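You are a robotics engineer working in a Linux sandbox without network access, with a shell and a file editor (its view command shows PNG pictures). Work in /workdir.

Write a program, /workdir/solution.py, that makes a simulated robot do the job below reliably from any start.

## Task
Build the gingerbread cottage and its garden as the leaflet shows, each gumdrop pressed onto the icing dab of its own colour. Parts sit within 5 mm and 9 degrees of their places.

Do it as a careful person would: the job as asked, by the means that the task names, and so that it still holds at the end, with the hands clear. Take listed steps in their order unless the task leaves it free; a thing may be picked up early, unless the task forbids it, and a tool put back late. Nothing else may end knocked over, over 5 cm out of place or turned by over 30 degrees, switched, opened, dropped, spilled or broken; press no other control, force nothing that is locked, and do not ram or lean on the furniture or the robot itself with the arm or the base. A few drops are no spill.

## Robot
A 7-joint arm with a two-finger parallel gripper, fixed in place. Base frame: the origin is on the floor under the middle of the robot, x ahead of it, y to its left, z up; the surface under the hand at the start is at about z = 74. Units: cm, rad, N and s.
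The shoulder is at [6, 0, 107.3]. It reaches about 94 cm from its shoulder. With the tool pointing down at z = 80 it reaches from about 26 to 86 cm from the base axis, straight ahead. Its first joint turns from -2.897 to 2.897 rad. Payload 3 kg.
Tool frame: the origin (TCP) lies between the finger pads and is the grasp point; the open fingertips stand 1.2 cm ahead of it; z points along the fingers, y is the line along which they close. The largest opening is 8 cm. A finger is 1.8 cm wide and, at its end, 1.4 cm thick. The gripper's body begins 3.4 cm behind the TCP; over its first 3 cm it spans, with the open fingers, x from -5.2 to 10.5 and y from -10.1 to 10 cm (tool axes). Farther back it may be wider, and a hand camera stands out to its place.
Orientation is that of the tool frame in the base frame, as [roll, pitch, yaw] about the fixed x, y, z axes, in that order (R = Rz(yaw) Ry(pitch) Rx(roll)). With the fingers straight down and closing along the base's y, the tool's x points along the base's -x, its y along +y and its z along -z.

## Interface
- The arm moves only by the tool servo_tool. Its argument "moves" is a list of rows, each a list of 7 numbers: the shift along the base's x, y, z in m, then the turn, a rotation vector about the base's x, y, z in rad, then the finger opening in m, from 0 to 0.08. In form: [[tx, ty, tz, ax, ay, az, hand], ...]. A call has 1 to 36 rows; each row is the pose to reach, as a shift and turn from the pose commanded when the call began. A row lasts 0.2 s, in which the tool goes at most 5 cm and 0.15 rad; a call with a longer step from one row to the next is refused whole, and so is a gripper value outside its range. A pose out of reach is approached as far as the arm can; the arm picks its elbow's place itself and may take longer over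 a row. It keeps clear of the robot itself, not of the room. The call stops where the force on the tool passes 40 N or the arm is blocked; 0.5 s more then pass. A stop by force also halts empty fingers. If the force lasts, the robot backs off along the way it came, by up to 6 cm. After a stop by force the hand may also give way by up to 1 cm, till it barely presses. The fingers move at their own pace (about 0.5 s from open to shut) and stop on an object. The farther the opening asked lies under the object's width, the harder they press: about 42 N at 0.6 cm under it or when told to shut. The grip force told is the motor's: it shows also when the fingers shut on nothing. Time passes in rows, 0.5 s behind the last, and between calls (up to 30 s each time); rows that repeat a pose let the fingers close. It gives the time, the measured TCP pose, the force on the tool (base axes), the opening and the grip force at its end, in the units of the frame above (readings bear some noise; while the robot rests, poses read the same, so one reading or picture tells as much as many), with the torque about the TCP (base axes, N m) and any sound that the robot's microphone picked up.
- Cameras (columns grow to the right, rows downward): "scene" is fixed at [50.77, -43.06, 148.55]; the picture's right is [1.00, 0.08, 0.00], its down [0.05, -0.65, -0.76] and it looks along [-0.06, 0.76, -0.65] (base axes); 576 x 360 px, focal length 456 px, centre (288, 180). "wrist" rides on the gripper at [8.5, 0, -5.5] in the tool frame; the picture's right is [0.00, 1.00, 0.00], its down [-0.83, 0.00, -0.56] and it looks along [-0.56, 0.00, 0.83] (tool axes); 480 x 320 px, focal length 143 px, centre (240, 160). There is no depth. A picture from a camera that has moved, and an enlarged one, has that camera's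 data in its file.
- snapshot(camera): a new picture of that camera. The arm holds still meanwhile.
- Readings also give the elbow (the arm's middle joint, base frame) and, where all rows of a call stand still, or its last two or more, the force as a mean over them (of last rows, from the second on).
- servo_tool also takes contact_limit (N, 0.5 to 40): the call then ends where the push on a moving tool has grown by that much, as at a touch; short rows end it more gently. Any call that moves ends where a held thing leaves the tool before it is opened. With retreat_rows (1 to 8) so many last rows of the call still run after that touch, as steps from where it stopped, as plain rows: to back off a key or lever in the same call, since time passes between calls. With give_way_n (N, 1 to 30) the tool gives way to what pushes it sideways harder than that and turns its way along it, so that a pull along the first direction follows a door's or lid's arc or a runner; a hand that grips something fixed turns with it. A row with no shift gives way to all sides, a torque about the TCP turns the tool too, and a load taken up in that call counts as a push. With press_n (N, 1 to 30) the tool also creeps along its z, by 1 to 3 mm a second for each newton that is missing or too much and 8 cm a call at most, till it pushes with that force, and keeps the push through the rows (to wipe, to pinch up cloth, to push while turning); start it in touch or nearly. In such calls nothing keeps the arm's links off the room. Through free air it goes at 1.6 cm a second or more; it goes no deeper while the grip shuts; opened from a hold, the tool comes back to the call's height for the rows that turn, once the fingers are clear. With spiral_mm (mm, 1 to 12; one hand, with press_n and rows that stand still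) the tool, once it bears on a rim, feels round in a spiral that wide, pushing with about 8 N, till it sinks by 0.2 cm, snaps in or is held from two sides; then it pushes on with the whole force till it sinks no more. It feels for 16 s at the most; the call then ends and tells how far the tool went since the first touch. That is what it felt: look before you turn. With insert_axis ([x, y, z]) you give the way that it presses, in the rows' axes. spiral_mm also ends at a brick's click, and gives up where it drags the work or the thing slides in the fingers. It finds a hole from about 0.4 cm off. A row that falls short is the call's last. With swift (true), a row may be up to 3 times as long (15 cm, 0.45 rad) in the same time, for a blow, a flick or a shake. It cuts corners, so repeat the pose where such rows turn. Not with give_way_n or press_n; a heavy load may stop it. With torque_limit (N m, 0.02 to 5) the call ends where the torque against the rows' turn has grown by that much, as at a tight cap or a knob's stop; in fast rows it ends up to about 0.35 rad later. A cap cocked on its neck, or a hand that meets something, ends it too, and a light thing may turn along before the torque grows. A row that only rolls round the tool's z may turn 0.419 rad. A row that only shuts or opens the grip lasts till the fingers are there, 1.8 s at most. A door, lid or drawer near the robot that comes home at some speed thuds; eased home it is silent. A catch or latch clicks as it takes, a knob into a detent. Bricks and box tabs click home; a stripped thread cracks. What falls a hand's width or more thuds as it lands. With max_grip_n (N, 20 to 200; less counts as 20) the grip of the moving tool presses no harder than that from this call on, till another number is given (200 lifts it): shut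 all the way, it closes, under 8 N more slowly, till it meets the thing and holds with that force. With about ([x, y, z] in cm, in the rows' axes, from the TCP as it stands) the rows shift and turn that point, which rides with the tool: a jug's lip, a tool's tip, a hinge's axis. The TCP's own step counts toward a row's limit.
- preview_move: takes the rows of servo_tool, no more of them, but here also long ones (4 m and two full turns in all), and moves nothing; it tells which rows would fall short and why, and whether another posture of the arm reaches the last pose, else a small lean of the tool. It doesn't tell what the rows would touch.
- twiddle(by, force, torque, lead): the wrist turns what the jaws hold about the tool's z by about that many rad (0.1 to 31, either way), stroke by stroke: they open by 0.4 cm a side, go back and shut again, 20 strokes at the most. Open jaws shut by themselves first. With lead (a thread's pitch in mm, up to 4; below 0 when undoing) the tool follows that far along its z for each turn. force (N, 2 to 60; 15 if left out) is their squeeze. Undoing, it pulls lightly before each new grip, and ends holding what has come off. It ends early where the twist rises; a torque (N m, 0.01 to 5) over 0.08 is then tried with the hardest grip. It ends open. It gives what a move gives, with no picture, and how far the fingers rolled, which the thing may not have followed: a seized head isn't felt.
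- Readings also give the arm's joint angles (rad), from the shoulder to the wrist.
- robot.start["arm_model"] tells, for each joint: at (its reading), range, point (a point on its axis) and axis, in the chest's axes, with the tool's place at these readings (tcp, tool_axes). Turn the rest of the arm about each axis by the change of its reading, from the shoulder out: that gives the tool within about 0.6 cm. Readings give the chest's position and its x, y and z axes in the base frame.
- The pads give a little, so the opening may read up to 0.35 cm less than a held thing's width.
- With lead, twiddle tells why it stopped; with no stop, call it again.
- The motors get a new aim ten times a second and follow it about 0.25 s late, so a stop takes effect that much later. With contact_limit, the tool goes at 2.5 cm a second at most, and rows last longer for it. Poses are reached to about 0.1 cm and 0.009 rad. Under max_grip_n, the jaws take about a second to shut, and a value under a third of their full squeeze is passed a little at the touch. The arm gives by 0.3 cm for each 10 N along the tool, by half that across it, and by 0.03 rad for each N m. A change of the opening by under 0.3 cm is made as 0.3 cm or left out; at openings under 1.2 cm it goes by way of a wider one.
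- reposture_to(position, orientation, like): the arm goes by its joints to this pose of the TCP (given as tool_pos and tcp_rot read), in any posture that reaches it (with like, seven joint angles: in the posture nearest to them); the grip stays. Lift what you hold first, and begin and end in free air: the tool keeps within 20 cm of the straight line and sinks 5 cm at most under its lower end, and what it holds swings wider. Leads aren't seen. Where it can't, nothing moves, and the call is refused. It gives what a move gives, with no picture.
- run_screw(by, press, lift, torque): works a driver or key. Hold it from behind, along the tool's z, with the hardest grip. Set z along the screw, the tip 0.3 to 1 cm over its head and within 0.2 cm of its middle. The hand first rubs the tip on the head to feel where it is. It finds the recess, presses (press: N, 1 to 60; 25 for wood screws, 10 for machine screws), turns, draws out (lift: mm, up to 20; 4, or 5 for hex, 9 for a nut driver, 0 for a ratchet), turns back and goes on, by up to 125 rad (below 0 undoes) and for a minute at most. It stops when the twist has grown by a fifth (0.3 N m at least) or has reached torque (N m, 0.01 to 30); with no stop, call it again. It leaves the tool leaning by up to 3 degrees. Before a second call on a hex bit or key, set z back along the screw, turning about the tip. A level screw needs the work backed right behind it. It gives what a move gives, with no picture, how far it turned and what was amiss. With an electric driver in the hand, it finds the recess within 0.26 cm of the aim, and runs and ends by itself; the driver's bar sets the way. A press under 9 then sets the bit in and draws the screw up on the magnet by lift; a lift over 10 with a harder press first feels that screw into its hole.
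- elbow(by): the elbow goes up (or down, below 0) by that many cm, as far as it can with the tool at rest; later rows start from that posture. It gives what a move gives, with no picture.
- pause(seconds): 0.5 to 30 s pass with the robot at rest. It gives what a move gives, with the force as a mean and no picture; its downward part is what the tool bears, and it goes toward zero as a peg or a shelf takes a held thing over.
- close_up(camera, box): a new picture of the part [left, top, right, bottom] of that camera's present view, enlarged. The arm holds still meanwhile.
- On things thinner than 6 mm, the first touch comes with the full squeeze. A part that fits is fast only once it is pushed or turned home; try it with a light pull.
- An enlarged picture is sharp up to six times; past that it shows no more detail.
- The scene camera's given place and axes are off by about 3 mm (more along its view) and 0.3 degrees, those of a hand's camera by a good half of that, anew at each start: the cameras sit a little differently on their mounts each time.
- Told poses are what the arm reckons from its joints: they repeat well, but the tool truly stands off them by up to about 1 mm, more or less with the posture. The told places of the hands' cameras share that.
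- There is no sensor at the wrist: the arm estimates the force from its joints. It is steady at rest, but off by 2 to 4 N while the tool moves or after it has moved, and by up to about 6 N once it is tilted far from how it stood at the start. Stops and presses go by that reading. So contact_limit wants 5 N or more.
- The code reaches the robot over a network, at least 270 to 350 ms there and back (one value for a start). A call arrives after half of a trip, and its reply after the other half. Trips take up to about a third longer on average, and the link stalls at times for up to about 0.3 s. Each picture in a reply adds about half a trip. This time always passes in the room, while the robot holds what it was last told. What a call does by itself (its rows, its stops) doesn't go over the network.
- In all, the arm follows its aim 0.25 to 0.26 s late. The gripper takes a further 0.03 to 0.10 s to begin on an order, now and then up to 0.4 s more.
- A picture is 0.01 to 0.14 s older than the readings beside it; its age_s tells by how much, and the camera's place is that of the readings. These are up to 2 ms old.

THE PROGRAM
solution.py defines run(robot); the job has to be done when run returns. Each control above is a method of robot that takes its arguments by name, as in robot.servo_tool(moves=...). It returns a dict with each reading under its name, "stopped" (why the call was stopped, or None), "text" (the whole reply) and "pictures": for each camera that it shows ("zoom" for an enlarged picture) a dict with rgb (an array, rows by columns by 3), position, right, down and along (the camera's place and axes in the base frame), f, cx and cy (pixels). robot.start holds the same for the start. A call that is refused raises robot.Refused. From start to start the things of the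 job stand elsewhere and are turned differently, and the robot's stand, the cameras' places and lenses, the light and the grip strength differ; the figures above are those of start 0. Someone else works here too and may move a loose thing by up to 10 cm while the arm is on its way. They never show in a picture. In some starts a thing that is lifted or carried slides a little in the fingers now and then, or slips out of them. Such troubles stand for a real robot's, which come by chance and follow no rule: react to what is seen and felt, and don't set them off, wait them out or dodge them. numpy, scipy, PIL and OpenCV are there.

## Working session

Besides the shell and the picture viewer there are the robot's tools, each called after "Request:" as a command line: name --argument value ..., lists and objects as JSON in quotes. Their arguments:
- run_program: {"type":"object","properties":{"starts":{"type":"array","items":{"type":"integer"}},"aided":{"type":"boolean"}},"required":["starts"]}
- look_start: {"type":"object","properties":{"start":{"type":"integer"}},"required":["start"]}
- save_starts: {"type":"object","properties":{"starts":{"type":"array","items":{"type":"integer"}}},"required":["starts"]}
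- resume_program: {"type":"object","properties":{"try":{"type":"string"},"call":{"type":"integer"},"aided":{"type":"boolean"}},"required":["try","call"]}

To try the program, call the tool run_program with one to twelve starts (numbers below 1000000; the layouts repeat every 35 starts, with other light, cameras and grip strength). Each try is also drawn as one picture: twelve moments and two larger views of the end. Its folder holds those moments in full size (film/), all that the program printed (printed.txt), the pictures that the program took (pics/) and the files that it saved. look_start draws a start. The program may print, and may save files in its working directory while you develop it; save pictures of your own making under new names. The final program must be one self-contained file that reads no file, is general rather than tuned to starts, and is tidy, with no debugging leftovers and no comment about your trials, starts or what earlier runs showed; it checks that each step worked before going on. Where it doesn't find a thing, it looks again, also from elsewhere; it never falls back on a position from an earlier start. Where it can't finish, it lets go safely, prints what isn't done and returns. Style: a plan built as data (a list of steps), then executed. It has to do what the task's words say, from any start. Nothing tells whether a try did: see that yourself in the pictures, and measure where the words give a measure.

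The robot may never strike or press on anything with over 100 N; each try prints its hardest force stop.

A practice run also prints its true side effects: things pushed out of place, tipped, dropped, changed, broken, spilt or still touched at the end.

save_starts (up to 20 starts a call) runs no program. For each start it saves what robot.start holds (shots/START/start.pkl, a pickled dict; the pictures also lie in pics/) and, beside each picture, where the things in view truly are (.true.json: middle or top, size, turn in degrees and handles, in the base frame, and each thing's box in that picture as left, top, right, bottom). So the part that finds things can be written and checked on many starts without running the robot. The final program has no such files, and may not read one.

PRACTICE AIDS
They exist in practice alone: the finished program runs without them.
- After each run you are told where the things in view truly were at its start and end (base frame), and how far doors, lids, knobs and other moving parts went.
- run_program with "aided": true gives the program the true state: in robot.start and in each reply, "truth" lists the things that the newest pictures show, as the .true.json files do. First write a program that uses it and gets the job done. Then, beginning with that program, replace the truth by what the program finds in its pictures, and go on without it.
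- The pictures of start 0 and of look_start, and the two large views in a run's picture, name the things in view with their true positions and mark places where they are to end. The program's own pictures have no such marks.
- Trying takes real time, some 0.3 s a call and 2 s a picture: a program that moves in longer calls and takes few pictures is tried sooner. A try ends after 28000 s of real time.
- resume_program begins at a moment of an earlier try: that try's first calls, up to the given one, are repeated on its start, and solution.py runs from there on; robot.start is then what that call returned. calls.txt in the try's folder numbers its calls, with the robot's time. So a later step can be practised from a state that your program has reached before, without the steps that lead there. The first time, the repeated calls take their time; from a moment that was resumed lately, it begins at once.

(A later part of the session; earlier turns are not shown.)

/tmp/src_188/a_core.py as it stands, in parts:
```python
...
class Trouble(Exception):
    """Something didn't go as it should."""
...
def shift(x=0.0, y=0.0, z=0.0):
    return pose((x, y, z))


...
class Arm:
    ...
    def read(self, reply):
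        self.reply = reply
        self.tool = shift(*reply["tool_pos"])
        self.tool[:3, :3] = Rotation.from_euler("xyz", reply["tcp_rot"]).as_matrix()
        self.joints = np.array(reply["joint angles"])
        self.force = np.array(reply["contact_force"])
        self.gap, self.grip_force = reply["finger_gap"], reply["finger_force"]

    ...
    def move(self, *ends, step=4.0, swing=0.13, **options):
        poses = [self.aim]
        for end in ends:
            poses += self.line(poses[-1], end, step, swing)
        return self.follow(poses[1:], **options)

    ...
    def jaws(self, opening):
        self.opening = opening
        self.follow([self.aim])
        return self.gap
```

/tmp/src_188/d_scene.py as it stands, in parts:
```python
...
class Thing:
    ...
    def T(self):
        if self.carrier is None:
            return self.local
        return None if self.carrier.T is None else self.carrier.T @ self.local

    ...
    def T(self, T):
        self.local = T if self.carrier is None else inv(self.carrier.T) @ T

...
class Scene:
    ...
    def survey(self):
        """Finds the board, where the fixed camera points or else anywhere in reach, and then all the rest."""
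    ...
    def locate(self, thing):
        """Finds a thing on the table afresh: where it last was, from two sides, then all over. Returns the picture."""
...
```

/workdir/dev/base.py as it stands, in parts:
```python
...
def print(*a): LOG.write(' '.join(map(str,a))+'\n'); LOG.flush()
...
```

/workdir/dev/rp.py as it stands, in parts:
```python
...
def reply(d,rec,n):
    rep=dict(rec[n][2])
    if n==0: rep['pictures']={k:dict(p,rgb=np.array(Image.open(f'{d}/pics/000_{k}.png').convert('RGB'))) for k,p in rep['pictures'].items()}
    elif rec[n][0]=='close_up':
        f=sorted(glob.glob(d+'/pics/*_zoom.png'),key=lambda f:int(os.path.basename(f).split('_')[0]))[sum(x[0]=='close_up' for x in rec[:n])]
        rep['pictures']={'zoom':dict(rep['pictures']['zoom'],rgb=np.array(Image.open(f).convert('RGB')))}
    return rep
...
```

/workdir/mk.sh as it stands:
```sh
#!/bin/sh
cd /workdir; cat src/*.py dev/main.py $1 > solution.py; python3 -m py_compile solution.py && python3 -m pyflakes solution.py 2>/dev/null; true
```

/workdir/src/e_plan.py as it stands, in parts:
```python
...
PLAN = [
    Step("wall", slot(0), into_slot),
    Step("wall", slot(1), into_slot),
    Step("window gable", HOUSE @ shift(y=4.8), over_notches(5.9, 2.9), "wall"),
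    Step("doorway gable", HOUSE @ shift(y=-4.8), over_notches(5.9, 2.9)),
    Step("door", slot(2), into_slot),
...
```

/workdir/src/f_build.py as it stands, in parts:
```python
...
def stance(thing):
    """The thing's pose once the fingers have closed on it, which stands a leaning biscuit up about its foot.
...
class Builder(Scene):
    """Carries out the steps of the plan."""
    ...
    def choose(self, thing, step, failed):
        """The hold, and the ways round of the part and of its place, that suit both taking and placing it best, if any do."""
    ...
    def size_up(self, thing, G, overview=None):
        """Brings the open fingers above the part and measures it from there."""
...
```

```bash
cd /workdir; ls -t dev | head -40 | tr '\n' ' '; grep -l max_grip dev/*.py; echo; cat dev/x_weak.py; cat dev/x_tok.py; for r in 17[3-9] 18[0-8]; do for d in runs/${r}_*; do echo "$d: $(head -c 420 $d/printed.txt | tr '\n' ' ')"; done; done
```

```text
x_all.py x_weak.py x_xz.py x_trim.py x_roll.py brk2.py brk.py forces.py crashes.py x_tok.py stages.py slips2.py x_off.py x_jit.py st7.py x_seq.py calls.py slips.py x_frag.py st6.py x_probe.py st5.py x_fence.py st4.py ls.sh h3.py h2.py st3.py h1.py x_stat2.py var.txt st2.py st.py x_stat.py x_scan.py g8.py g7.py ch2.py ch.py sl.py dev/h3.py
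dev/r1.py
dev/x_frag.py
dev/x_touch.py


def _run(robot):
    b=Builder(robot); arm=b.arm; b.survey(); seen=[]; used=[]; line=''
    for step in PLAN:
        thing=next(t for t in b.things if t.name==step.part and t not in used); used.append(thing)
        if not thing.on_edge: continue
        line+=' | '+thing.name[:5]; arm.heard=''; tag='?'
        try:
            b.locate(thing.carrier)
            choice=b.choose(thing,step,[])
            if choice is None: continue
            G,turn,_=choice; thing.T=thing.T@turn
            b.size_up(thing,G); arm.jaws(OPEN); T=stance(thing); tool=T@G
            arm.move(shift(z=3)@tool,shift(z=2)@tool,step=1.5); arm.move(tool,step=.6,contact_limit=8)
            sign=1; at=shift(G[0,3])
            for y,w in SEQ:
                for k in range(REPS):
                    tag=f'y{y}w{w}#{k+1}'; T=T@at@shift(y=sign*y)@rot(z=sign*w)@inv(at); sign=-sign
                    arm.move(T@G,T@G); arm.jaws(.49)
                    if 'crash' in arm.heard: raise Trouble('x')
                    f=arm.grip_force; arm.jaws(OPEN)
            line+=f' ok{f}'
        except Trouble as e:
            line+=f" X {tag}" if 'crash' in arm.heard else ' ?'
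        b.held=None; arm.jaws(1.5); arm.move(shift(z=4)@arm.aim,step=1.2)
    print(line)
"""x_tok.py 'tokens': yN/xN/zN/wN absolute offset in tool axes (cm, rad), oN ask (a,b rows), p picture"""
import sys
open('/workdir/solution.py','w').write('''
import numpy as np
from PIL import Image
from scipy.spatial.transform import Rotation as R
def run(robot):
    s=robot.start; t=[s['clock']]; M=R.from_euler('xyz',s['tcp_rot']).as_matrix(); p0=np.array(s['tool_pos']); cur=np.zeros(6); want=np.zeros(6); o=1.5; out=''; k=0
    for tok in %r.split():
        if tok=='p':
            r=robot.close_up(camera='wrist',box=[195,180,285,240]); Image.fromarray(np.asarray(r['pictures']['zoom']['rgb']).astype('uint8')).save(f'z{k}.png'); k+=1; continue
        if tok[0]=='o':
            v=[float(x) for x in tok[1:].split(',')]; o=v[-1]; r=robot.servo_tool(moves=[[0,0,0,0,0,0,x/100] for x in v])
            if o<1.2 or 'crash' in r['text']: out+=f"{tok}:{r['finger_gap']}/{r['finger_force']}/{r['clock']-t[0]:.1f} "
        else:
            want['xyzuvw'.index(tok[0])]=float(tok[1:]); d=want-cur; cur=want.copy(); n=int(max(2,np.ceil(np.linalg.norm(d[:3])/.8)))
            r=robot.servo_tool(moves=[[*(M@d[:3]/100*min(1,j/(n-1))).tolist(),*(M@d[3:]*min(1,j/(n-1))).tolist(),o/100] for j in range(1,n+1)])
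            if tok[0]!='z': out+=f"| {tok}({(M.T@(np.array(r['tool_pos'])-p0))[1]:.2f}) "
        t[0]=r['clock']
        if 'crash' in r['text']: out+='CRASH'; break
    print(out)
'''%sys.argv[1])
runs/173_start192: o.5:0.59/41.5/1.4 CRASH 
runs/174_start192: 20 0:0.0/0.1 0:0.0/0.2 1.5:1.49/0.1 0.49:0.4/0.0 1.5:1.49/0.1 0.49:0.4/0.0 1.5:1.49/0.1 22 0:0.0/24.0 0:0.0/24.3 1.5:1.49/0.1 0.49:0.4/0.0 1.5:1.49/0.0 0.49:0.4/0.1 1.5:1.49/0.0 24 0:0.0/9.0 0:0.0/9.0 1.5:1.49/0.0 0.49:0.4/0.1 1.5:1.49/0.1 0.49:0.4/0.1 1.5:1.49/0.1 26 0:0.0/9.1 0:0.0/8.6 1.5:1.49/0.1 0.49:0.4/0.0 1.5:1.49/0.1 0.49:0.4/0.0 1.5:1.49/0.0 29 0:0.0/0.0 0:0.0/0.2 1.5:1.52/0.0 0.49:0.43/0.0 1.5:1.52/0.0 0.4
runs/175_start192: |y.12 8.8 |y-.12 8.4 |y.12 8.1 |y-.12 8.2 |y.12 8.3 |y-.12 8.3 |y.12 8.7 |y-.12 8.4 |y.12 8.3 |y-.12 8.9 |y.12 8.2 |y-.12 8.3 |y.12 7.8 |y-.12 8.3 |y.12 8.1 |y-.12 8.8 4.5 CRASH 
runs/176_start201: |y.12 8.4 |y-.12 7.9 |y.12 8.3 |y-.12 8.0 |y.12 7.8 |y-.12 8.0 |y.12 8.4 |y-.12 7.8 |y.12 8.5 |y-.12 38.9 CRASH 
runs/177_start201:  | -.28,.03: X at 2 
runs/178_start192:  | -.06,.07: X at 1 
runs/179_start192: 2.0: | 1.49>0.4 1.49>0.4 1.49>0.4 1.49>0.4 1.49>0.4 | 1.49>0.4 1.49>0.4 1.49>0.4 1.49>0.4 1.49>0.4 2.5: | 1.49>0.4 1.49>0.4 1.49>0.4 1.49>0.4 1.49>0.4 | 1.49>0.4 1.49>0.4 1.49>0.4 1.49>0.4 1.49>0.4 3: | 1.49>0.4 1.49>0.4 1.49>0.4 1.49>0.4 1.49>0.4 | 1.49>0.4 1.49>0.4 1.49>0.4 1.49>0.4 1.49>0.4 3.5: | 1.49>0.4 1.49>0.4 1.49>0.4 1.49>0.4 1.49>0.4 | 1.49>0.4 1.49>0.4 1.49>0.4 1.49>0.4 1.49>0.4 4: | 1.49>0.4 1.49>0.4 1.4
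runs/179_start196: 2.0: | 1.49>0.41 1.49>0.41 1.49>0.41 1.49>0.41 1.49>0.41 | 1.49>0.41 1.49>0.41 1.49>0.41 1.49>0.41 1.49>0.41 2.5: | 1.49>0.41 1.49>0.41 1.49>0.41 1.49>0.41 1.49>0.41 | 1.49>0.41 1.49>0.41 1.49>0.41 1.49>0.41 1.49>0.41 3: | 1.49>0.41 1.49>0.41 1.49>0.41 1.49>0.41 1.49>0.41 | 1.49>0.41 1.49>0.41 1.49>0.41 1.49>0.41 1.49>0.41 3.5: | 1.49>0.41 1.49>0.41 1.49>0.41 1.49>0.41 1.49>0.41 | 1.49>0.41 1.49>0.41 1.49>0.41 1.49>0
runs/180_start192:  | 0.53(6)@1.5: X at 0 2 
runs/181_start201:  | 0.54(5)@1.5: X at 0 2 
runs/182_start192:  | 2.3,-.3: X at 1 
runs/183_start201:  | 0,-1.2: X at 3 
runs/184_start165:  | wall 4.8 | wall 4.9 | windo 5.6 | doorw 4.6 | door X2 | forke 5.3 | point X2 | fence 5.7 | fence 5.1 
runs/184_start182:  | wall 8.4 | wall 8.5 | windo 8.8 | doorw 8.6 | door X2 | forke 9.0 | point X2 | fence 9.0 | fence 9.2 
runs/184_start192:  | wall X1 | wall X2 | windo X2 | doorw X1 | door X2 | forke X1 | point X2 | fence X2 | fence X1 
runs/184_start201:  | wall X2 | wall X2 | windo X1 | doorw ? | door X2 | forke X2 | point X2 | fence X2 | fence X2 
runs/185_start192:  | wall X y0.3w0#3 | wall ? | windo ? | doorw ? | door X y0.3w0#2 | forke X y0.12w0#3 | point X y0.3w0#3 | fence X y0.06w0#2 | fence X y0.06w0#1 
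runs/185_start201:  | wall X y0.18w0#3 | wall ? | windo ? | doorw ? | door X y0.3w0#2 | forke X y0.18w0#1 | point X y0.3w0#3 | fence X y0.06w0#3 | fence X y0.06w0#1 
runs/186_start192:  | wall X y0w0#1 | wall X y0w0#1 | windo X y0w0.09#1 | doorw ? | door X y0w0.12#2 | forke X y0w0.02#1 | point X y0w0.12#2 | fence X y0w0#1 | fence X y0w0#1 
runs/186_start201:  | wall X y0w0#1 | wall X y0w0#1 | windo ? | doorw ? | door X y0w0.12#2 | forke X y0w0.09#1 | point X y0w0.12#2 | fence X y0w0.04#3 | fence X y0w0.04#2 
runs/187_start192:  | wall X y0w0#3 | wall X y0w0#1 | windo ? | doorw ok8.6 | door X y0w0#2 | forke X y0w0#4 | point ? | fence X y0w0#4 | fence ok8.4 
runs/188_start192:  | wall X y0w0#2 | wall X y0w0#2 | windo X y0w0#2 | doorw X y0w0#3 | door X y0w0#2 | forke X y0w0#2 | point X y0w0#3 | fence X y0w0#2 | fence X y0w0#2 
runs/188_start201:  | wall X y0w0#2 | wall X y0w0#3 | windo X y0w0#2 | doorw X y0w0#1 | door X y0w0#2 | forke X y0w0#2 | point X y0w0#2 | fence X y0w0#2 | fence X y0w0#2 
```

```bash
cd /workdir; cat dev/x_frag.py | head -50; echo ------; cat dev/x_touch.py | head -40; echo ------; cat dev/x_trim.py dev/x_roll.py dev/x_xz.py| head -70; cat runs/174_start192/printed.txt | cut -c1-1500
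```

```text
import sys
open('/workdir/solution.py','w').write('''
def run(robot):
    t=[robot.start['clock']]; out=open('stat.txt','w'); sign=[1]
    def go(s):
        kw={}; n=1; dz=0
        if 'g' in s: s,g=s.split('g'); kw['max_grip_n']=float(g)
        if 'n' in s: s,g=s.split('n'); n=int(g)
        if 'z' in s: s,g=s.split('z'); sign[0]*=-1; dz=float(g)*sign[0]
        v=[float(x) for x in s.split(',')]*n
        r=robot.servo_tool(moves=[[0,0,dz/100*(k+1)/len(v),0,0,0,o/100] for k,o in enumerate(v)],**kw)
        dt=r['clock']-t[0]; t[0]=r['clock']
        return r['finger_gap'],r['finger_force'],dt,'crash' in r['text']
    out.write(str(go('.43'))+'\\n')
    for proc in %r.split():
        out.write(proc.ljust(16))
        for k in range(%d):
            for s in proc.split('>'): g,f,dt,x=go(s)
            out.write(f" {f:.0f}/{dt:.1f}"+('' if .55<g<.63 else f'({g})'))
        out.write('\\n'); out.flush()
'''%(sys.argv[1],int(sys.argv[2])))
------

SEQS=[[(0.6,0,20)]*5,[(0.6,0,200)]*3,[(0.6,0.15,20)]*5]
def _run(robot):
    b=Builder(robot); arm=b.arm; tr=robot.start['truth']
    arm.jaws(0.); print('shut',arm.grip_force)
    k=0
    for name,z in (('doorway gable',8.7),('window gable',8.7),('side wall',6.35),('forked',7.2),('pointed',8.2),('red gingerbread door',4.75)):
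      for t in [t for t in tr if name in t['name']]:
        T=shift(*t['centre'][:2],74.8)@rot(z=np.radians(t['yaw']))
        opts=[T@shift(0,0,z)@hand_down(h,tl)@shift(z=-.3) for tl in (0,0.15,-.15,.3,-.3) for h in (0,np.pi)]
        opts=[o for o in opts if not b.strain(o)]
        if not opts or 'door' in name and 'gable' not in name: continue
        tool=opts[0]
        arm.move(shift(z=max(0,100-arm.aim[2,3]))@arm.aim); up=shift(z=100-tool[2,3])@tool
        arm.follow(arm.arc(arm.aim,up,arm.solve(up),0)); arm.jaws(1.5); arm.move(shift(z=3.5)@tool); arm.heard=''
        print(name,end=': ')
        for n,v in enumerate(SEQS[k%3]):
            arm.jaws(0.); arm.jaws(1.5); arm.move(shift(z=2)@tool,step=1.5); arm.move(tool,step=.6)
            g0=arm.jaws(v[0]); f0=arm.grip_force
            if 'crash' in arm.heard: print('BROKE at touch',end=' '); break
            t0=arm.reply['clock']; arm.opening=v[1]; arm.follow([arm.aim],max_grip_n=v[2]); print(f"{v[1:]}:{g0:.2f}/{f0:.0f}>{arm.gap:.2f}/{arm.grip_force:.0f}/{arm.reply['clock']-t0:.1f}",end=' ')
            if 'crash' in arm.heard: print('BROKE',end=' '); break
            arm.opening=1.5; arm.follow([arm.aim],max_grip_n=200); arm.move(shift(z=3.5)@tool,step=1.5)
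        print(); k+=1
        arm.opening=1.8; arm.follow([arm.aim],max_grip_n=200); arm.move(shift(z=4)@tool,step=1.5)
------
"""x_trim.py y phi 'lo-hi*n@open ...'"""
import sys
open('/workdir/solution.py','w').write('''
import numpy as np
from scipy.spatial.transform import Rotation as R
def run(robot):
    s=robot.start; M=R.from_euler('xyz',s['tcp_rot']).as_matrix(); h=s['tool_pos'][2]-74.8; cur=[np.zeros(6)]; out=''
    Y=M[:,1]; A=np.cross([0,0,1.],Y); y,phi=%s,%s
    ask=lambda o: robot.servo_tool(moves=[[0,0,0,0,0,0,o/100]])
    def go(p,z,op):
        want=np.r_[Y*(y+p*h)+[0,0,z],A*p]; d=want-cur[0]; cur[0]=want
        robot.servo_tool(moves=[[*(d[:3]/100*k).tolist(),*(d[3:]*k).tolist(),op/100] for k in (.25,.5,.75,1,1)])
    op=1.5; go(0,0,op)
    for tok in %r.split():
        a,n=tok.split('*'); n,o2=n.split('@'); lo,hi=map(float,a.split('-')); go(0,0,op); go(0,4,op); op=float(o2)
        for t in range(40):
            ask(0 if hi<.42 else 6); ask(op); g=ask(.49)['finger_gap']
            if lo<=g<=hi: break
        ask(op); go(0,0,op); out+=f' | {g}({t})@{op}:'
        for p in (0,phi,-phi):
            go(p,0,op)
            for k in range(int(n)):
                r=ask(.49)
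                if 'crash' in r['text']: print(out,f'X at {p} {k+1}'); return
                ask(op)
            out+=f" {r['finger_force']}"
    print(out)
'''%tuple(sys.argv[1:4]))
"""x_roll.py 'y,phi*n ...': closures with the pads' plane through the foot at tool-y offset y, rolled by phi about the foot"""
import sys
open('/workdir/solution.py','w').write('''
import numpy as np
from scipy.spatial.transform import Rotation as R
def run(robot):
    s=robot.start; M=R.from_euler('xyz',s['tcp_rot']).as_matrix(); h=s['tool_pos'][2]-74.8; cur=np.zeros(6); out=''
    Y=M[:,1]; A=np.cross([0,0,1.],Y); op=%r
    ask=lambda o: robot.servo_tool(moves=[[0,0,0,0,0,0,o/100]])
    for tok in %r.split():
        a,n=tok.split('*'); y,phi,w=(list(map(float,a.split(',')))+[0])[:3]
        want=np.r_[Y*(y+phi*h),A*phi+[0,0,w]]; d=want-cur; cur=want; out+=f' | {a}:'
        if op!=1.5: ask(op)
        robot.servo_tool(moves=[[*(d[:3]/100*k).tolist(),*(d[3:]*k).tolist(),op/100] for k in (.5,1,1)])
        for k in range(int(n)):
            r=ask(.49)
            if 'crash' in r['text']: print(out,f'X at {k+1}'); return
            r2=ask(op)
            if 'crash' in r2['text']: print(out,f'X opening at {k+1}'); return
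        out+=f" {n} ok {r['finger_force']}"
    print(out)
'''%(float(sys.argv[2]) if len(sys.argv)>2 else 1.5,sys.argv[1]))
"""x_xz.py y 'dx,dz,tilt*n ...': centred closures at shifts along the plate (dx), up (dz), and added tilt about tool y"""
import sys
open('/workdir/solution.py','w').write('''
import numpy as np
from scipy.spatial.transform import Rotation as R
def run(robot):
    s=robot.start; M=R.from_euler('xyz',s['tcp_rot']).as_matrix(); cur=np.zeros(6); out=''
    Y=M[:,1]; X=M[:,0]*[1,1,0]; X/=np.linalg.norm(X); op=1.5; y=%s
    ask=lambda o: robot.servo_tool(moves=[[0,0,0,0,0,0,o/100]])
    for tok in %r.split():
        a,n=tok.split('*'); dx,dz,t=(list(map(float,a.split(',')))+[0])[:3]
        want=np.r_[Y*y+X*dx+[0,0,dz],Y*t]; d=want-cur; cur=want; out+=f' | {a}:'
        robot.servo_tool(moves=[[*(d[:3]/100*k).tolist(),*(d[3:]*k).tolist(),op/100] for k in (.2,.4,.6,.8,1,1)])
        for k in range(int(n)):
            r=ask(.49)
            if 'crash' in r['text']: print(out,f'X at {k+1}'); return
            r2=ask(op)
        out+=f" {n} ok {r['finger_force']}"
    print(out)
'''%tuple(sys.argv[1:3]))
20 0:0.0/0.1 0:0.0/0.2 1.5:1.49/0.1 0.49:0.4/0.0 1.5:1.49/0.1 0.49:0.4/0.0 1.5:1.49/0.1
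22 0:0.0/24.0 0:0.0/24.3 1.5:1.49/0.1 0.49:0.4/0.0 1.5:1.49/0.0 0.49:0.4/0.1 1.5:1.49/0.0
24 0:0.0/9.0 0:0.0/9.0 1.5:1.49/0.0 0.49:0.4/0.1 1.5:1.49/0.1 0.49:0.4/0.1 1.5:1.49/0.1
26 0:0.0/9.1 0:0.0/8.6 1.5:1.49/0.1 0.49:0.4/0.0 1.5:1.49/0.1 0.49:0.4/0.0 1.5:1.49/0.0
29 0:0.0/0.0 0:0.0/0.2 1.5:1.52/0.0 0.49:0.43/0.0 1.5:1.52/0.0 0.49:0.43/0.0 1.5:1.52/0.0
200 0:0.0/29.7 0:0.0/30.1 1.5:1.49/0.1 0.49:0.4/0.1 1.5:1.49/0.0 0.49:0.4/0.1 1.5:1.49/0.1
```

```bash
cd /workdir; for d in runs/16[3-9]_* runs/17[0-2]_*; do echo "$d: $(head -c 700 $d/printed.txt | tr '\n' ' ')"; done; cat dev/mkres.py; head -30 runs/173_start192/calls.txt | cut -c1-200; grep -l "max_grip" runs/*/calls.txt | tr '\n' ' '
```

```text
runs/163_start192: [(1.0, 34), (1.1, 12), (1.2, 189), (1.3, 52), (1.4, 9), (1.6, 4)] [(1.0, 42), (1.1, 9), (1.2, 179), (1.3, 63), (1.4, 3), (1.5, 2), (1.6, 2)] [(34, (0.43, 0.0, 1.3), (1.52, 0.0, 1.0)), (66, (0.43, 0.0, 1.3), (1.52, 0.0, 1.0)), (99, (0.43, 0.0, 1.2), (1.52, 0.1, 1.2)), (132, (0.43, 0.1, 1.2), (1.52, 0.2, 1.3)), (166, (0.43, 0.0, 1.0), (1.52, 0.0, 1.0)), (198, (0.43, 0.0, 1.2), (1.52, 0.0, 1.1)), (231, (0.43, 0.1, 1.3), (1.52, 0.1, 1.0)), (264, (0.43, 0.1, 1.2), (1.52, 0.1, 1.2)), (298, (0.43, 0.1, 1.2), (1.52, 0.1, 1.2))] 9 
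runs/163_start201: [(1.0, 16), (1.1, 34), (1.2, 117), (1.3, 123), (1.4, 6), (1.5, 2), (1.6, 2)] [(1.0, 27), (1.1, 25), (1.2, 143), (1.3, 99), (1.4, 2), (1.5, 3), (1.6, 1)] [(31, (0.42, 0.1, 1.1), (1.53, 0.1, 1.2)), (64, (0.42, 0.0, 1.3), (1.53, 0.0, 1.2)), (97, (0.42, 0.0, 1.2), (1.53, 0.2, 1.3)), (130, (0.42, 0.0, 1.3), (1.53, 0.2, 1.2)), (164, (0.42, 0.1, 1.3), (1.53, 0.2, 1.0)), (197, (0.42, 0.0, 1.2), (1.53, 0.1, 1.3)), (230, (0.42, 0.1, 1.2), (1.53, 0.1, 1.2)), (262, (0.42, 0.1, 1.2), (1.53, 0.1, 1.3)), (295, (0.42, 0.1, 1.1), (1.53, 0.0, 1.2))] 9 
runs/164_start192: 0.47 {(1.49, 0.4, False, False): 12} 0.48 {(1.49, 0.4, False, False): 12} 0.49 {(1.49, 0.4, False, False): 60} 0.495 {(1.49, 0.4, False, False): 16} 0.5 {(1.49, 0.4, False, False): 12} 0.505 {(1.49, 0.59, False, False): 8} 0.51 {(1.49, 0.59, False, False): 8} 0.52 {(1.49, 0.59, False, False): 6} 
runs/164_start201: 0.47 {(1.5, 0.39, False, False): 12} 0.48 {(1.5, 0.39, False, False): 12} 0.49 {(1.5, 0.39, False, False): 60} 0.495 {(1.5, 0.39, False, False): 16} 0.5 {(1.5, 0.39, False, False): 12} 0.505 {(1.5, 0.6, False, False): 8} 0.51 {(1.5, 0.6, False, False): 8} 0.52 {(1.5, 0.6, False, False): 6} 
runs/165_start192: o.49:0.59/40.5/1.6 CRASH 
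runs/166_start192: o.69:0.59/0.1/1.2 | y.1(0.09) o.69:0.59/0.0/1.2 | y-.1(-0.14) o.69:0.59/0.0/1.2 | y.2(0.18) o.69:0.59/0.0/1.0 | y-.2(-0.23) o.69:0.59/0.1/1.3 | y0(0.04) o.49:0.59/7.0/1.2 | y.1(0.13) o.49:0.59/8.3/1.0 | y-.1(-0.08) o.49:0.59/9.1/1.0 | y.2(0.23) o.49:0.59/8.3/1.3 | y-.2(-0.18) o.49:0.59/8.0/1.2 | y.3(0.31) o.49:0.59/8.1/1.2 | y-.3(-0.28) o.49:0.59/8.4/1.3 | y.4(0.45) o.49:0.59/8.6/1.2 | y-.4(-0.44) o.49:0.59/8.8/1.2  
runs/167_start192: o.49:0.59/40.9/1.4 CRASH 
runs/168_start192: | y-.08(-0.09) o.49:0.46/38.4/1.8 CRASH 
runs/169_start192: o.49:0.4/0.1/1.3 o.5:0.4/0.0/1.2 o.505:0.59/0.1/1.2 o0:0.0/32.5/1.2 o.49:0.59/41.4/1.5 CRASH 
runs/170_start192: | x.3(0.04) | w.02(0.02) o.49:0.59/8.8/1.0  
runs/171_start192: o.69:0.59/0.1/1.2 o.49:0.49/40.5/1.4 CRASH 
runs/172_start192: | w.02(-0.04) o.49:0.59/8.4/1.2  
"""mkres.py RUN N [STEPS]: solution.py that resumes the plan at the step that began at call N"""
import sys,pickle,base64,glob,os
d=glob.glob(f'/workdir/runs/{sys.argv[1]}*')[0]; n=int(sys.argv[2]); steps=int(sys.argv[3]) if len(sys.argv)>3 else 99
rec,states=pickle.load(open(d+'/rec.pkl','rb'))
assert n in states,sorted(states)
last=[x for x in rec[:n+1] if x[0]!='close_up' and 'joint angles' in x[2]][-1][2]
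last={k:v for k,v in last.items() if k not in('truth','pictures')}
start={k:v for k,v in rec[0][2].items() if k!='truth'}
blob=base64.b64encode(pickle.dumps((start,last,states[n]))).decode()
open('/tmp/x_resume.py','w').write(f'''
def _run(robot):
    import base64
    start,last,state=pickle.loads(base64.b64decode("{blob}"))
    start['pictures']['wrist']['rgb']=np.zeros((320,480,3),np.uint8)
    robot.start=start; robot.rec[0]=('start',{{}},robot.slim(start))
    b=Builder(robot)
    idx,things,b.camera.white,b.camera.amend,aim,b.arm.opening=state
    for t,(nm_,c,l) in zip(b.things,things):
        t.carrier=None if c is None else b.things[c]; t.local=l; t.step=next((s for s in PLAN if s.part==t.name and np.linalg.norm((s.goal-l)[:3,3])<1),None) if t.carrier is b.board else None
    b.arm.read(last); b.arm.aim=aim
    try:
        for step in PLAN[idx:idx+{steps}]: b.do(step)
    except Trouble as t: print('Stopped',t)
    b.withdraw()
''')
os.system('/workdir/mk.sh /tmp/x_resume.py')
print(open(d+'/calls.txt').read().split('\n')[n-2:n+2])
1 0.9 s servo_tool
2 8.1 s servo_tool
3 8.4 s close_up
4 10.5 s servo_tool
5 10.8 s close_up
6 14.7 s servo_tool
7 15.0 s close_up
8 18.0 s servo_tool
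9 18.3 s close_up
10 21.3 s servo_tool
11 21.6 s close_up
12 24.6 s servo_tool
13 24.9 s close_up
14 27.9 s servo_tool
15 28.2 s close_up
16 35.1 s servo_tool
17 35.4 s close_up
18 48.4 s servo_tool
19 48.7 s close_up
20 50.8 s servo_tool
21 52.3 s servo_tool
22 60.4 s servo_tool
23 61.6 s servo_tool
24 61.9 s close_up
25 63.3 s servo_tool
26 65.1 s servo_tool
27 66.4 s servo_tool
28 66.7 s close_up
29 68.5 s servo_tool
30 73.4 s servo_tool
```

```bash
cd /workdir; for f in $(ls runs/*/stat.txt | tail -12); do echo "== $f"; cut -c1-170 $f | head -12; done | head -110; grep -h -m3 "wedged" runs/190_start208/log.txt runs/190_start211/log.txt runs/190_start192/log.txt; grep -h "gripped 1" runs/190_start*/log.txt | awk '$3>1.3 && $3<1.45' | tr '\n' ';'
```

```text
== runs/149_start163/stat.txt
((1.5,), 0.34, (0.0, 18.3, 1.3), [(1.52, 0.0, 1.3)], (0.41, 0.1, 1.2))
((1.5,), 0.37, (0.0, 18.8, 1.3), [(1.52, 0.1, 1.2)], (0.41, 0.0, 1.2))
((1.5,), 0.4, (0.0, 18.8, 1.2), [(1.52, 0.1, 1.2)], (0.41, 0.1, 1.3))
((1.5,), 0.43, (0.0, 17.9, 1.3), [(1.52, 0.1, 1.3)], (0.41, 0.1, 1.2))
((1.5,), 0.46, (0.0, 18.1, 1.1), [(1.52, 0.0, 1.1)], (0.41, 0.1, 1.0))
((1.5,), 0.49, (0.0, 18.9, 1.3), [(1.52, 0.1, 1.3)], (0.41, 0.1, 1.2))
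((1.5,), 0.52, (0.0, 19.2, 1.0), [(1.52, 0.0, 1.3)], (0.59, 0.0, 1.1))
((1.5,), 0.55, (0.0, 18.7, 1.2), [(1.52, 0.1, 1.3)], (0.59, 0.0, 1.2))
((1.5,), 0.58, (0.0, 19.0, 1.2), [(1.52, 0.2, 1.2)], (0.59, 0.1, 1.2))
((1.5,), 0.61, (0.0, 19.0, 1.1), [(1.52, 0.0, 1.2)], (0.59, 0.0, 1.2))
((1.5,), 0.64, (0.0, 18.5, 1.2), [(1.52, 0.1, 1.2)], (0.59, 0.0, 1.3))
((1.5,), 0.67, (0.0, 19.2, 1.2), [(1.52, 0.0, 1.2)], (0.59, 0.0, 1.3))
== runs/149_start165/stat.txt
((1.5,), 0.34, (0.0, 16.6, 1.3), [(1.5, 0.2, 1.2)], (0.41, 0.0, 1.3))
((1.5,), 0.37, (0.0, 20.0, 1.2), [(1.5, 0.1, 1.2)], (0.41, 0.1, 1.3))
((1.5,), 0.4, (0.0, 20.1, 1.2), [(1.5, 0.0, 1.2)], (0.41, 0.0, 1.2))
((1.5,), 0.43, (0.0, 20.4, 1.2), [(1.5, 0.1, 1.2)], (0.41, 0.0, 1.3))
((1.5,), 0.46, (0.0, 20.5, 1.0), [(1.5, 0.0, 1.0)], (0.41, 0.1, 1.4))
((1.5,), 0.49, (0.0, 20.7, 1.3), [(1.5, 0.0, 1.2)], (0.41, 0.1, 1.2))
((1.5,), 0.52, (0.0, 19.9, 1.2), [(1.5, 0.0, 1.3)], (0.6, 0.0, 1.2))
((1.5,), 0.55, (0.0, 20.9, 1.2), [(1.5, 0.0, 1.2)], (0.6, 0.2, 1.4))
((1.5,), 0.58, (0.0, 20.6, 1.0), [(1.5, 0.1, 1.2)], (0.6, 0.1, 1.1))
((1.5,), 0.61, (0.0, 20.0, 1.2), [(1.5, 0.1, 1.2)], (0.6, 0.0, 1.2))
((1.5,), 0.64, (0.0, 20.4, 1.3), [(1.5, 0.0, 1.0)], (0.6, 0.0, 1.1))
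((1.5,), 0.67, (0.0, 20.7, 1.2), [(1.5, 0.1, 1.3)], (0.6, 0.0, 1.0))
== runs/149_start182/stat.txt
((1.5,), 0.34, (0.0, 32.7, 1.5), [(1.51, 0.0, 1.1)], (0.41, 0.1, 1.2))
((1.5,), 0.37, (0.0, 33.1, 1.2), [(1.51, 0.0, 1.2)], (0.41, 0.1, 1.2))
((1.5,), 0.4, (0.0, 33.5, 1.0), [(1.51, 0.0, 1.2)], (0.41, 0.0, 1.2))
((1.5,), 0.43, (0.0, 33.6, 1.1), [(1.51, 0.0, 1.2)], (0.41, 0.1, 1.2))
((1.5,), 0.46, (0.0, 33.2, 1.0), [(1.51, 0.1, 1.2)], (0.41, 0.2, 1.2))
((1.5,), 0.49, (0.0, 33.4, 1.2), [(1.51, 0.1, 1.1)], (0.41, 0.1, 1.2))
((1.5,), 0.52, (0.0, 33.2, 1.0), [(1.51, 0.0, 1.2)], (0.59, 0.1, 1.0))
((1.5,), 0.55, (0.0, 33.1, 1.4), [(1.51, 0.1, 1.2)], (0.59, 0.1, 1.2))
((1.5,), 0.58, (0.0, 33.4, 1.2), [(1.51, 0.0, 1.2)], (0.59, 0.0, 1.2))
((1.5,), 0.61, (0.0, 33.5, 1.0), [(1.51, 0.1, 1.1)], (0.59, 0.1, 1.2))
((1.5,), 0.64, (0.0, 33.5, 1.2), [(1.51, 0.1, 1.2)], (0.59, 0.0, 1.2))
((1.5,), 0.67, (0.0, 33.0, 1.0), [(1.51, 0.1, 1.2)], (0.59, 0.0, 1.3))
== runs/154_start165/stat.txt
0.0 0.7: 0.60 >0.60   0.60 >0.60   0.60 >0.60   0.60 >0.60   
0.0 0.8: 0.80 >0.41*  0.80 >0.53*  0.80 >0.57*  0.80*>0.41*  
0.0 0.9: 0.99 >0.41*  0.99 >0.60   0.99 >0.42*  0.99 >0.41   
0.0 1.0: 0.99 >0.41   0.99 >0.62   0.99 >0.42   0.99 >0.41   
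0.0 1.1: 1.11 >0.41   1.11 >0.60   1.11 >0.41   1.11 >0.41   
0.0 1.2: 1.20 >0.41   1.20 >0.60   1.20 >0.41   1.20 >0.41   
0.0 1.25: 1.20 >0.41   1.20 >0.60   1.20 >0.41   1.20 >0.41   
0.0 1.3: 1.30 >0.41   1.30 >0.60   1.30 >0.41   1.30 >0.41   
0.0 1.35: 1.40 >0.41   1.40 >0.60   1.40 >0.41   1.40 >0.41   
0.0 1.4: 1.40 >0.41   1.40 >0.60   1.40 >0.41   1.40 >0.41   
0.0 1.45: 1.40 >0.41   1.40 >0.60   1.40 >0.41   1.40 >0.41   
0.0 1.5: 1.50 >0.41   1.50 >0.60   1.50 >0.41   1.50 >0.41   
== runs/155_start163/stat.txt
8.0>1.54    7.99>1.59 7.99>1.59* 7.99*>1.52 7.99*>1.52 7.99*>1.55* 7.99*>1.52 7.99>1.55
6.0>1.54    6.03>1.59 5.99>1.59 5.99>1.52 5.99>1.59 5.99>1.55* 5.99>1.59* 5.99>1.59
4.5>1.54    4.51>1.52 4.51>1.52 4.51*>1.52 4.51>1.52 4.51>1.52 4.51>1.52 4.51>1.52
3.5>1.54    3.51>1.52 3.51>1.52 3.51>1.52 3.51>1.52 3.51>1.52 3.51>1.52 3.51>1.52
8.0,1.54    1.52* 1.52* 1.59* 1.55* 1.55* 1.48* 1.59* 1.55* 1.59* 1.55*
4.0,1.54    1.52* 1.52* 1.52 1.52 1.52 1.52* 1.52 1.52* 1.52 1.52
2.5,1.54    1.52 1.52* 1.52 1.52 1.52 1.52 1.52 1.52 1.52 1.52*
0.0,1.54    1.52 1.52* 1.52* 1.52* 1.52 1.52* 1.52* 1.52 1.52 1.52
0.6,1.54    1.52 1.52 1.52 1.52 1.52 1.52* 1.52 1.52 1.52 1.52
4.0,1.54z   1.52* 1.52* 1.52* 1.48* 1.52* 1.55* 1.55* 1.59 1.59* 1.59*
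2.5,1.54z   1.52* 1.52* 1.55 1.55 1.55* 1.55* 1.52 1.52* 1.52* 1.52
0.0,1.54z   1.52* 1.52* 1.52* 1.52 1.52* 1.55 1.55 1.52* 1.55* 1.52
== runs/155_start182/stat.txt
8.0>1.54    7.97>1.54 7.99>1.57 7.99>1.54 7.99>1.54 7.99>1.54 7.99>1.57 7.99>1.54
6.0>1.54    6.05>1.54 6.05>1.54 5.99>1.59 5.99>1.51 6.05>1.51 6.02>1.57 5.99>1.59
4.5>1.54    4.51>1.51 4.51>1.51 4.51>1.51 4.51>1.51 4.51>1.51 4.51>1.51 4.51>1.51
3.5>1.54    3.51>1.51 3.51>1.51 3.51>1.51 3.51>1.51 3.51>1.51 3.51>1.51 3.51>1.51
8.0,1.54    1.57* 1.54* 1.57* 1.51* 1.54* 1.51* 1.59* 1.54* 1.54* 1.51*
4.0,1.54    1.51 1.51 1.51 1.51 1.51 1.51 1.51 1.51 1.51 1.51
2.5,1.54    1.51 1.51 1.51 1.51* 1.51 1.51 1.51 1.51 1.51 1.51
0.0,1.54    1.51 1.51 1.51 1.51 1.51 1.51 1.51 1.51 1.51 1.51
0.6,1.54    1.51 1.51 1.54 1.51 1.59 1.59 1.57 1.54 1.57 1.51
4.0,1.54z   1.59* 1.57* 1.57 1.51* 1.51 1.54 1.51* 1.51* 1.54 1.51*
2.5,1.54z   1.51 1.59* 1.57* 1.57 1.54 1.51 1.51 1.51* 1.51* 1.49*
0.0,1.54z   1.57* 1.51* 1.51* 1.51* 1.51* 1.51 1.51 1.51* 1.51* 1.51*
== runs/161_start165/stat.txt
wall    0.6/5.8 0.59/4.8 0.6/5.2 0.6/5.1 0.6/5.0
wall    0.6/5.4 0.6/5.4 0.6/5.5 0.6/5.0 0.6/5.1
window  0.6/4.9 0.6/5.3 0.6/4.9 0.6/5.4 0.6/5.3
doorwa  0.6/5.2 0.6/4.5 0.6/4.6 0.62/5.2 0.6/5.0
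door    0.57/4.3 0.57/4.7 0.57/4.1 0.57/5.3 0.57/4.3
forked  0.6/5.1 0.6/5.3 0.6/5.5 0.6/5.0 0.6/5.2
pointe  0.59/5.1 0.6/5.1 0.59/4.8 0.59/4.7 0.59/5.0
fence   0.6/5.4 0.6/5.3 0.6/5.7 0.6/5.1 0.6/4.8
fence   0.6/5.0 0.6/5.5 0.6/5.0 0.6/5.3 0.6/5.2
== runs/161_start166/stat.txt
wall    0.6/9.0 0.6/8.2 0.6/8.9 0.6/8.6 0.6/8.3
wall    0.6/8.3 0.6/8.1 0.6/8.5 0.6/8.9 0.6/8.7
window  0.6/8.8 0.6/8.3 0.6/8.3 0.6/8.8 0.6/9.1
doorwa  0.6/8.9 0.6/8.1 0.6/8.6 0.6/8.7 0.6/8.6
door    0.57/7.2 0.57/7.5 0.57/7.3 0.57/7.4 0.57/7.4
forked  0.6/8.3 0.6/8.9 0.6/8.6 0.6/8.4 0.6/8.6
pointe  0.6/8.3 0.6/7.8 0.6/8.8 0.6/8.4 0.6/8.1
fence   0.6/8.2 0.6/8.3 0.6/8.3 0.6/8.2 0.6/8.6
fence   0.6/8.9 0.6/8.9 0.6/8.7 0.6/8.1 0.6/8.3
== runs/161_start182/stat.txt
wall    0.59/8.8 0.59/8.9 0.59/9.2 0.59/8.7 0.59/8.1
wall    0.59/8.7 0.59/8.7 0.59/8.3 0.59/8.9 0.59/8.6
window  0.59/9.0 0.59/8.5 0.59/8.3 0.59/8.0 0.59/8.5
doorwa  0.59/8.5 0.59/8.7 0.59/9.1 0.59/9.1 0.59/8.6
door    0.57/7.6 0.57/7.4 0.57/7.8 0.57/7.7 0.57/7.6
forked  0.59/9.1 0.59/8.3 0.59/9.0 X the fingers missed the forked tree
pointe  0.59/7.9 0.59/8.1 0.59/8.5 0.59/8.9 0.59/8.9
fence   0.59/8.6 0.59/8.9 0.59/9.0 0.59/8.1 0.59/8.5
fence   0.59/9.0 0.59/8.7 0.59/8.8 0.59/8.7 0.59/9.2
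== runs/161_start185/stat.txt
wall    0.61/5.5 0.61/5.3 0.61/5.8 0.61/5.6 0.61/5.8
26 wedged 0.59 7.9
57 wedged 0.59 7.7
87 wedged 0.59 7.8
28 wedged 0.61 6.1
58 wedged 0.61 6.1
88 wedged 0.6 6.1
27 wedged 0.59 8.6
56 wedged 0.59 8.6
85 wedged 0.59 8.1
214 gripped 1.32 6.8;259 gripped 1.33 4.3;207 gripped 1.35 4.5;219 gripped 1.35 4.9;206 gripped 1.33 5.2;202 gripped 1.33 6.6;223 gripped 1.36 4.0;209 gripped 1.33 5.1;280 gripped 1.33 4.5;
```

```bash
cd /workdir; cat > dev/x_meth.py <<'E'

def _run(robot):
    b=Builder(robot); arm=b.arm; b.survey(); used=[]; out=''; m=0
    def go(s):
        kw={'max_grip_n':200}; dz=0
        if 'g' in s: s,g=s.split('g'); kw['max_grip_n']=float(g)
        if 'z' in s: s,g=s.split('z'); dz=float(g)
        v=[float(x) for x in s.split(',')]; t=arm.reply['clock']
        r=robot.servo_tool(moves=[[0,0,dz/100*(k%2==0 and k<len(v)-1),0,0,0,o/100] for k,o in enumerate(v)],**kw)
        arm.read(r); arm.opening=v[-1]
        if 'crash' in r['text']: raise Trouble('crash@'+s)
        return f"{arm.gap}/{arm.grip_force:.0f}/{r['clock']-t:.1f}"
    for step in PLAN[:12]:
        thing=next(t for t in b.things if t.name==step.part and t not in used); used.append(thing)
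        if not thing.on_edge and thing.name!='wafer': continue
        out+='\n'+thing.name[:7]+':'; arm.heard=''; tag='?'
        try:
            ov=b.locate(thing.carrier or thing)
            choice=b.choose(thing,step,[])
            if choice is None: continue
            G,turn,_=choice; thing.T=thing.T@turn
            b.size_up(thing,G,ov); tool=stance(thing)@G
            arm.move(shift(z=3)@tool,shift(z=2)@tool,step=1.5); arm.move(tool,step=.6,contact_limit=8)
            for j in range(PER if thing.on_edge else len(WAFER)):
                if thing.on_edge: meth=METHODS[m%len(METHODS)]; m+=1
                else: meth=WAFER[j]
                for k in range(REPS):
                    tag=f'{meth} #{k+1}'
                    res=[go(s) for s in meth.split('>')]
                    go('1.5' if thing.on_edge else '2.4')
                out+=f' [{meth} ok {res[-1]}]'
        except Trouble as e:
            out+=f" [X {tag} {e} {arm.gap}/{arm.grip_force:.0f}]"
        b.held=None; arm.jaws(1.5 if thing.on_edge else 2.4); arm.move(shift(z=4)@arm.aim,step=1.2)
    print(out)
E
cat > /tmp/x.py <<'E'
REPS=5; PER=2
METHODS=['1.0>.49','.49g20','1.2,.9,.6,.49','.69','1.0g20>.49g20','.49,.49,.49z.1','.69>.25','.8>.4','1.2>.49','.69>.49']
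WAFER=['1.2g20','1.8>1.2','1.45>1.1']
E
./mk.sh "dev/x_meth.py /tmp/x.py"
```

```text
(no output)
```

Request:
run_program --starts '[192,201]' --aided true

```text
start 192: the program ran to its end; ended at 345 s after 186 calls; force stops 0; side effects: gb wall0 broken; gb fence0 broken; gb wall1 broken; gb gable1 broken; gb fence1 broken; gb tree0 broken; picture: runs/191_start192/film.png
truly, at the start (base frame, cm): iced cake board middle [48.1, 44.4, 75.1], turned -43.0 degrees; gingerbread side wall middle [33.3, 65.2, 78.2], turned 21.0 degrees; doorway gable middle [30.6, 72.2, 79.7], turned 21.0 degrees; gingerbread roof panel middle [22.6, 52.9, 75.0], turned 57.0 degrees; gingerbread fence middle [66.3, 35.5, 76.9], turned 45.0 degrees; gingerbread side wall middle [34.7, 61.6, 78.2], turned 21.0 degrees; window gable middle [32.0, 68.7, 79.7], turned 21.0 degrees; gingerbread roof panel middle [9.2, 71.0, 75.0], turned -91.0 degrees; gingerbread fence middle [68.9, 33.0, 76.9], turned 45.0 degrees; forked tree half middle [76.5, 25.3, 78.8], turned 45.0 degrees; pointed tree half middle [74.0, 27.9, 79.1], turned 45.0 degrees; red gingerbread door middle [71.4, 30.4, 77.3], turned 45.0 degrees; wafer roll middle [75.9, 9.5, 74.7], turned -79.0 degrees; red gumdrop middle [43.4, 24.7, 75.0], turned -80.0 degrees; yellow gumdrop middle [68.8, 47.1, 75.0], turned -6.0 degrees; green gumdrop middle [56.7, 9.2, 75.0], turned -125.0 degrees
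truly, at the end (base frame, cm): iced cake board middle [48.1, 44.4, 75.1], turned -43.0 degrees; gingerbread side wall middle [360.9, -1661.6, -5996.6], turned 21.0 degrees; doorway gable middle [30.8, 71.8, 79.7], turned 21.0 degrees; gingerbread roof panel middle [22.6, 52.9, 75.0], turned 57.0 degrees; gingerbread fence middle [66.3, 35.5, 76.9], turned 45.0 degrees; gingerbread side wall middle [78.2, -1944.5, -5996.6], turned 21.0 degrees; window gable middle [7.5, -2015.2, -5995.1], turned 21.0 degrees; gingerbread roof panel middle [9.2, 71.0, 75.0], turned -91.0 degrees; gingerbread fence middle [68.8, 33.0, 76.9], turned 45.0 degrees; forked tree half middle [76.5, 25.4, 78.8], turned 45.0 degrees; pointed tree half middle [73.9, 27.9, 79.1], turned 46.0 degrees; red gingerbread door middle [71.4, 30.4, 77.3], turned 45.0 degrees; wafer roll middle [75.9, 9.5, 74.7], turned -79.0 degrees; yellow gumdrop middle [68.8, 47.1, 75.0], turned -6.0 degrees; green gumdrop middle [56.7, 9.2, 75.0], turned -125.0 degrees; purple gumdrop middle [73.6, 38.4, 75.0], turned -65.0 degrees

wall: [X 1.0>.49 #1 crash@.49 0.4/0]
wall: [X .49g20 #1 crash@.49 0.4/0]
window : [X 1.2,.9,.6,.49 #1 crash@1.2,.9,.6,.49 0.4/0]
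doorway: [.69 ok 0.66/0/1.0] [1.0g20>.49g20 ok 0.49/0/1.2]
door: [X .49,.49,.49z.1 #2 crash@.49,.49,.49 0.49/39]
wafer: [X 1.2g20 #2 crash@1.2 1.32/9]
forked : [X .69>.25 #1 crash@.25 0.59/21]
pointed: [X .8>.4 #3 crash@.4 0.59/9]
fence: [1.2>.49 ok 0.59/8/1.2] [X .69>.49 #1 crash@.49 0.59/9]
fence: [X 1.0>.49 #2 crash@.49 0.59/9]

start 201: the program ran to its end; ended at 428 s after 239 calls; force stops 0; side effects: gb wall0 broken; gb fence0 broken; gb wall1 broken; gb gable1 broken; gb tree0 broken; gb tree1 broken; picture: runs/191_start201/film.png
truly, at the start (base frame, cm): iced cake board middle [46.8, 31.6, 75.1], turned 46.0 degrees; gingerbread side wall middle [33.9, 53.1, 78.2], turned 54.0 degrees; doorway gable middle [27.7, 57.5, 79.7], turned 54.0 degrees; gingerbread roof panel middle [20.4, 40.4, 75.0], turned 82.0 degrees; gingerbread fence middle [64.0, 24.8, 76.9], turned 46.0 degrees; gingerbread side wall middle [37.0, 50.9, 78.2], turned 54.0 degrees; window gable middle [30.8, 55.3, 79.7], turned 54.0 degrees; gingerbread roof panel middle [19.3, 66.7, 75.0], turned 9.0 degrees; gingerbread fence middle [66.6, 22.3, 76.9], turned 46.0 degrees; forked tree half middle [74.4, 14.8, 78.8], turned 46.0 degrees; pointed tree half middle [71.8, 17.3, 79.1], turned 46.0 degrees; red gingerbread door middle [69.2, 19.8, 77.3], turned 46.0 degrees; wafer roll middle [52.7, 2.3, 74.7], turned 110.0 degrees; red gumdrop middle [63.8, 12.9, 75.5], turned 71.0 degrees; yellow gumdrop middle [59.7, 15.9, 75.5], turned 91.0 degrees; green gumdrop middle [78.9, 9.2, 75.0], turned 172.0 degrees
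truly, at the end (base frame, cm): iced cake board middle [46.8, 31.6, 75.1], turned 46.0 degrees; gingerbread side wall middle [360.9, -1675.8, -5996.6], turned 54.0 degrees; doorway gable middle [27.3, 57.8, 79.7], turned 54.0 degrees; gingerbread roof panel middle [20.4, 40.4, 75.0], turned 82.0 degrees; gingerbread fence middle [64.0, 24.8, 76.9], turned 46.0 degrees; gingerbread side wall middle [78.2, -1958.7, -5996.6], turned 54.0 degrees; window gable middle [7.5, -2029.4, -5995.1], turned 55.0 degrees; gingerbread roof panel middle [19.3, 66.7, 75.0], turned 9.0 degrees; gingerbread fence middle [66.6, 22.3, 76.9], turned 46.0 degrees; forked tree half middle [74.4, 14.8, 78.8], turned 46.0 degrees; pointed tree half middle [71.8, 17.3, 79.1], turned 47.0 degrees; red gingerbread door middle [69.5, 20.1, 77.3], turned 47.0 degrees; wafer roll middle [52.7, 2.3, 74.7], turned 110.0 degrees; red gumdrop middle [63.8, 12.9, 75.5], turned 71.0 degrees; yellow gumdrop middle [59.7, 15.9, 75.5], turned 91.0 degrees; green gumdrop middle [78.9, 9.2, 75.0], turned 172.0 degrees

wall: [X 1.0>.49 #2 crash@.49 0.39/0]
wall: [X .49g20 #1 crash@.49 0.0/8]
window : [X 1.2,.9,.6,.49 #1 crash@1.2,.9,.6,.49 0.39/0]
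doorway: [X ? the big rack isn't in sight 1.5/0]
door: [.69 ok 0.6/0/1.2] [X 1.0g20>.49g20 #4 crash@.49 0.51/39]
wafer: [1.2g20 ok 1.41/0/1.2] [1.8>1.2 ok 1.32/19/1.0] [1.45>1.1 ok 1.32/12/1.0]
forked : [X .49,.49,.49z.1 #1 crash@.49,.49,.49 0.6/8]
pointed: [X .69>.25 #1 crash@.25 0.57/22]
fence: [.8>.4 ok 0.6/13/1.6] [1.2>.49 ok 0.6/8/1.2]
fence: [X .69>.49 #1 crash@.49 0.6/8]
```

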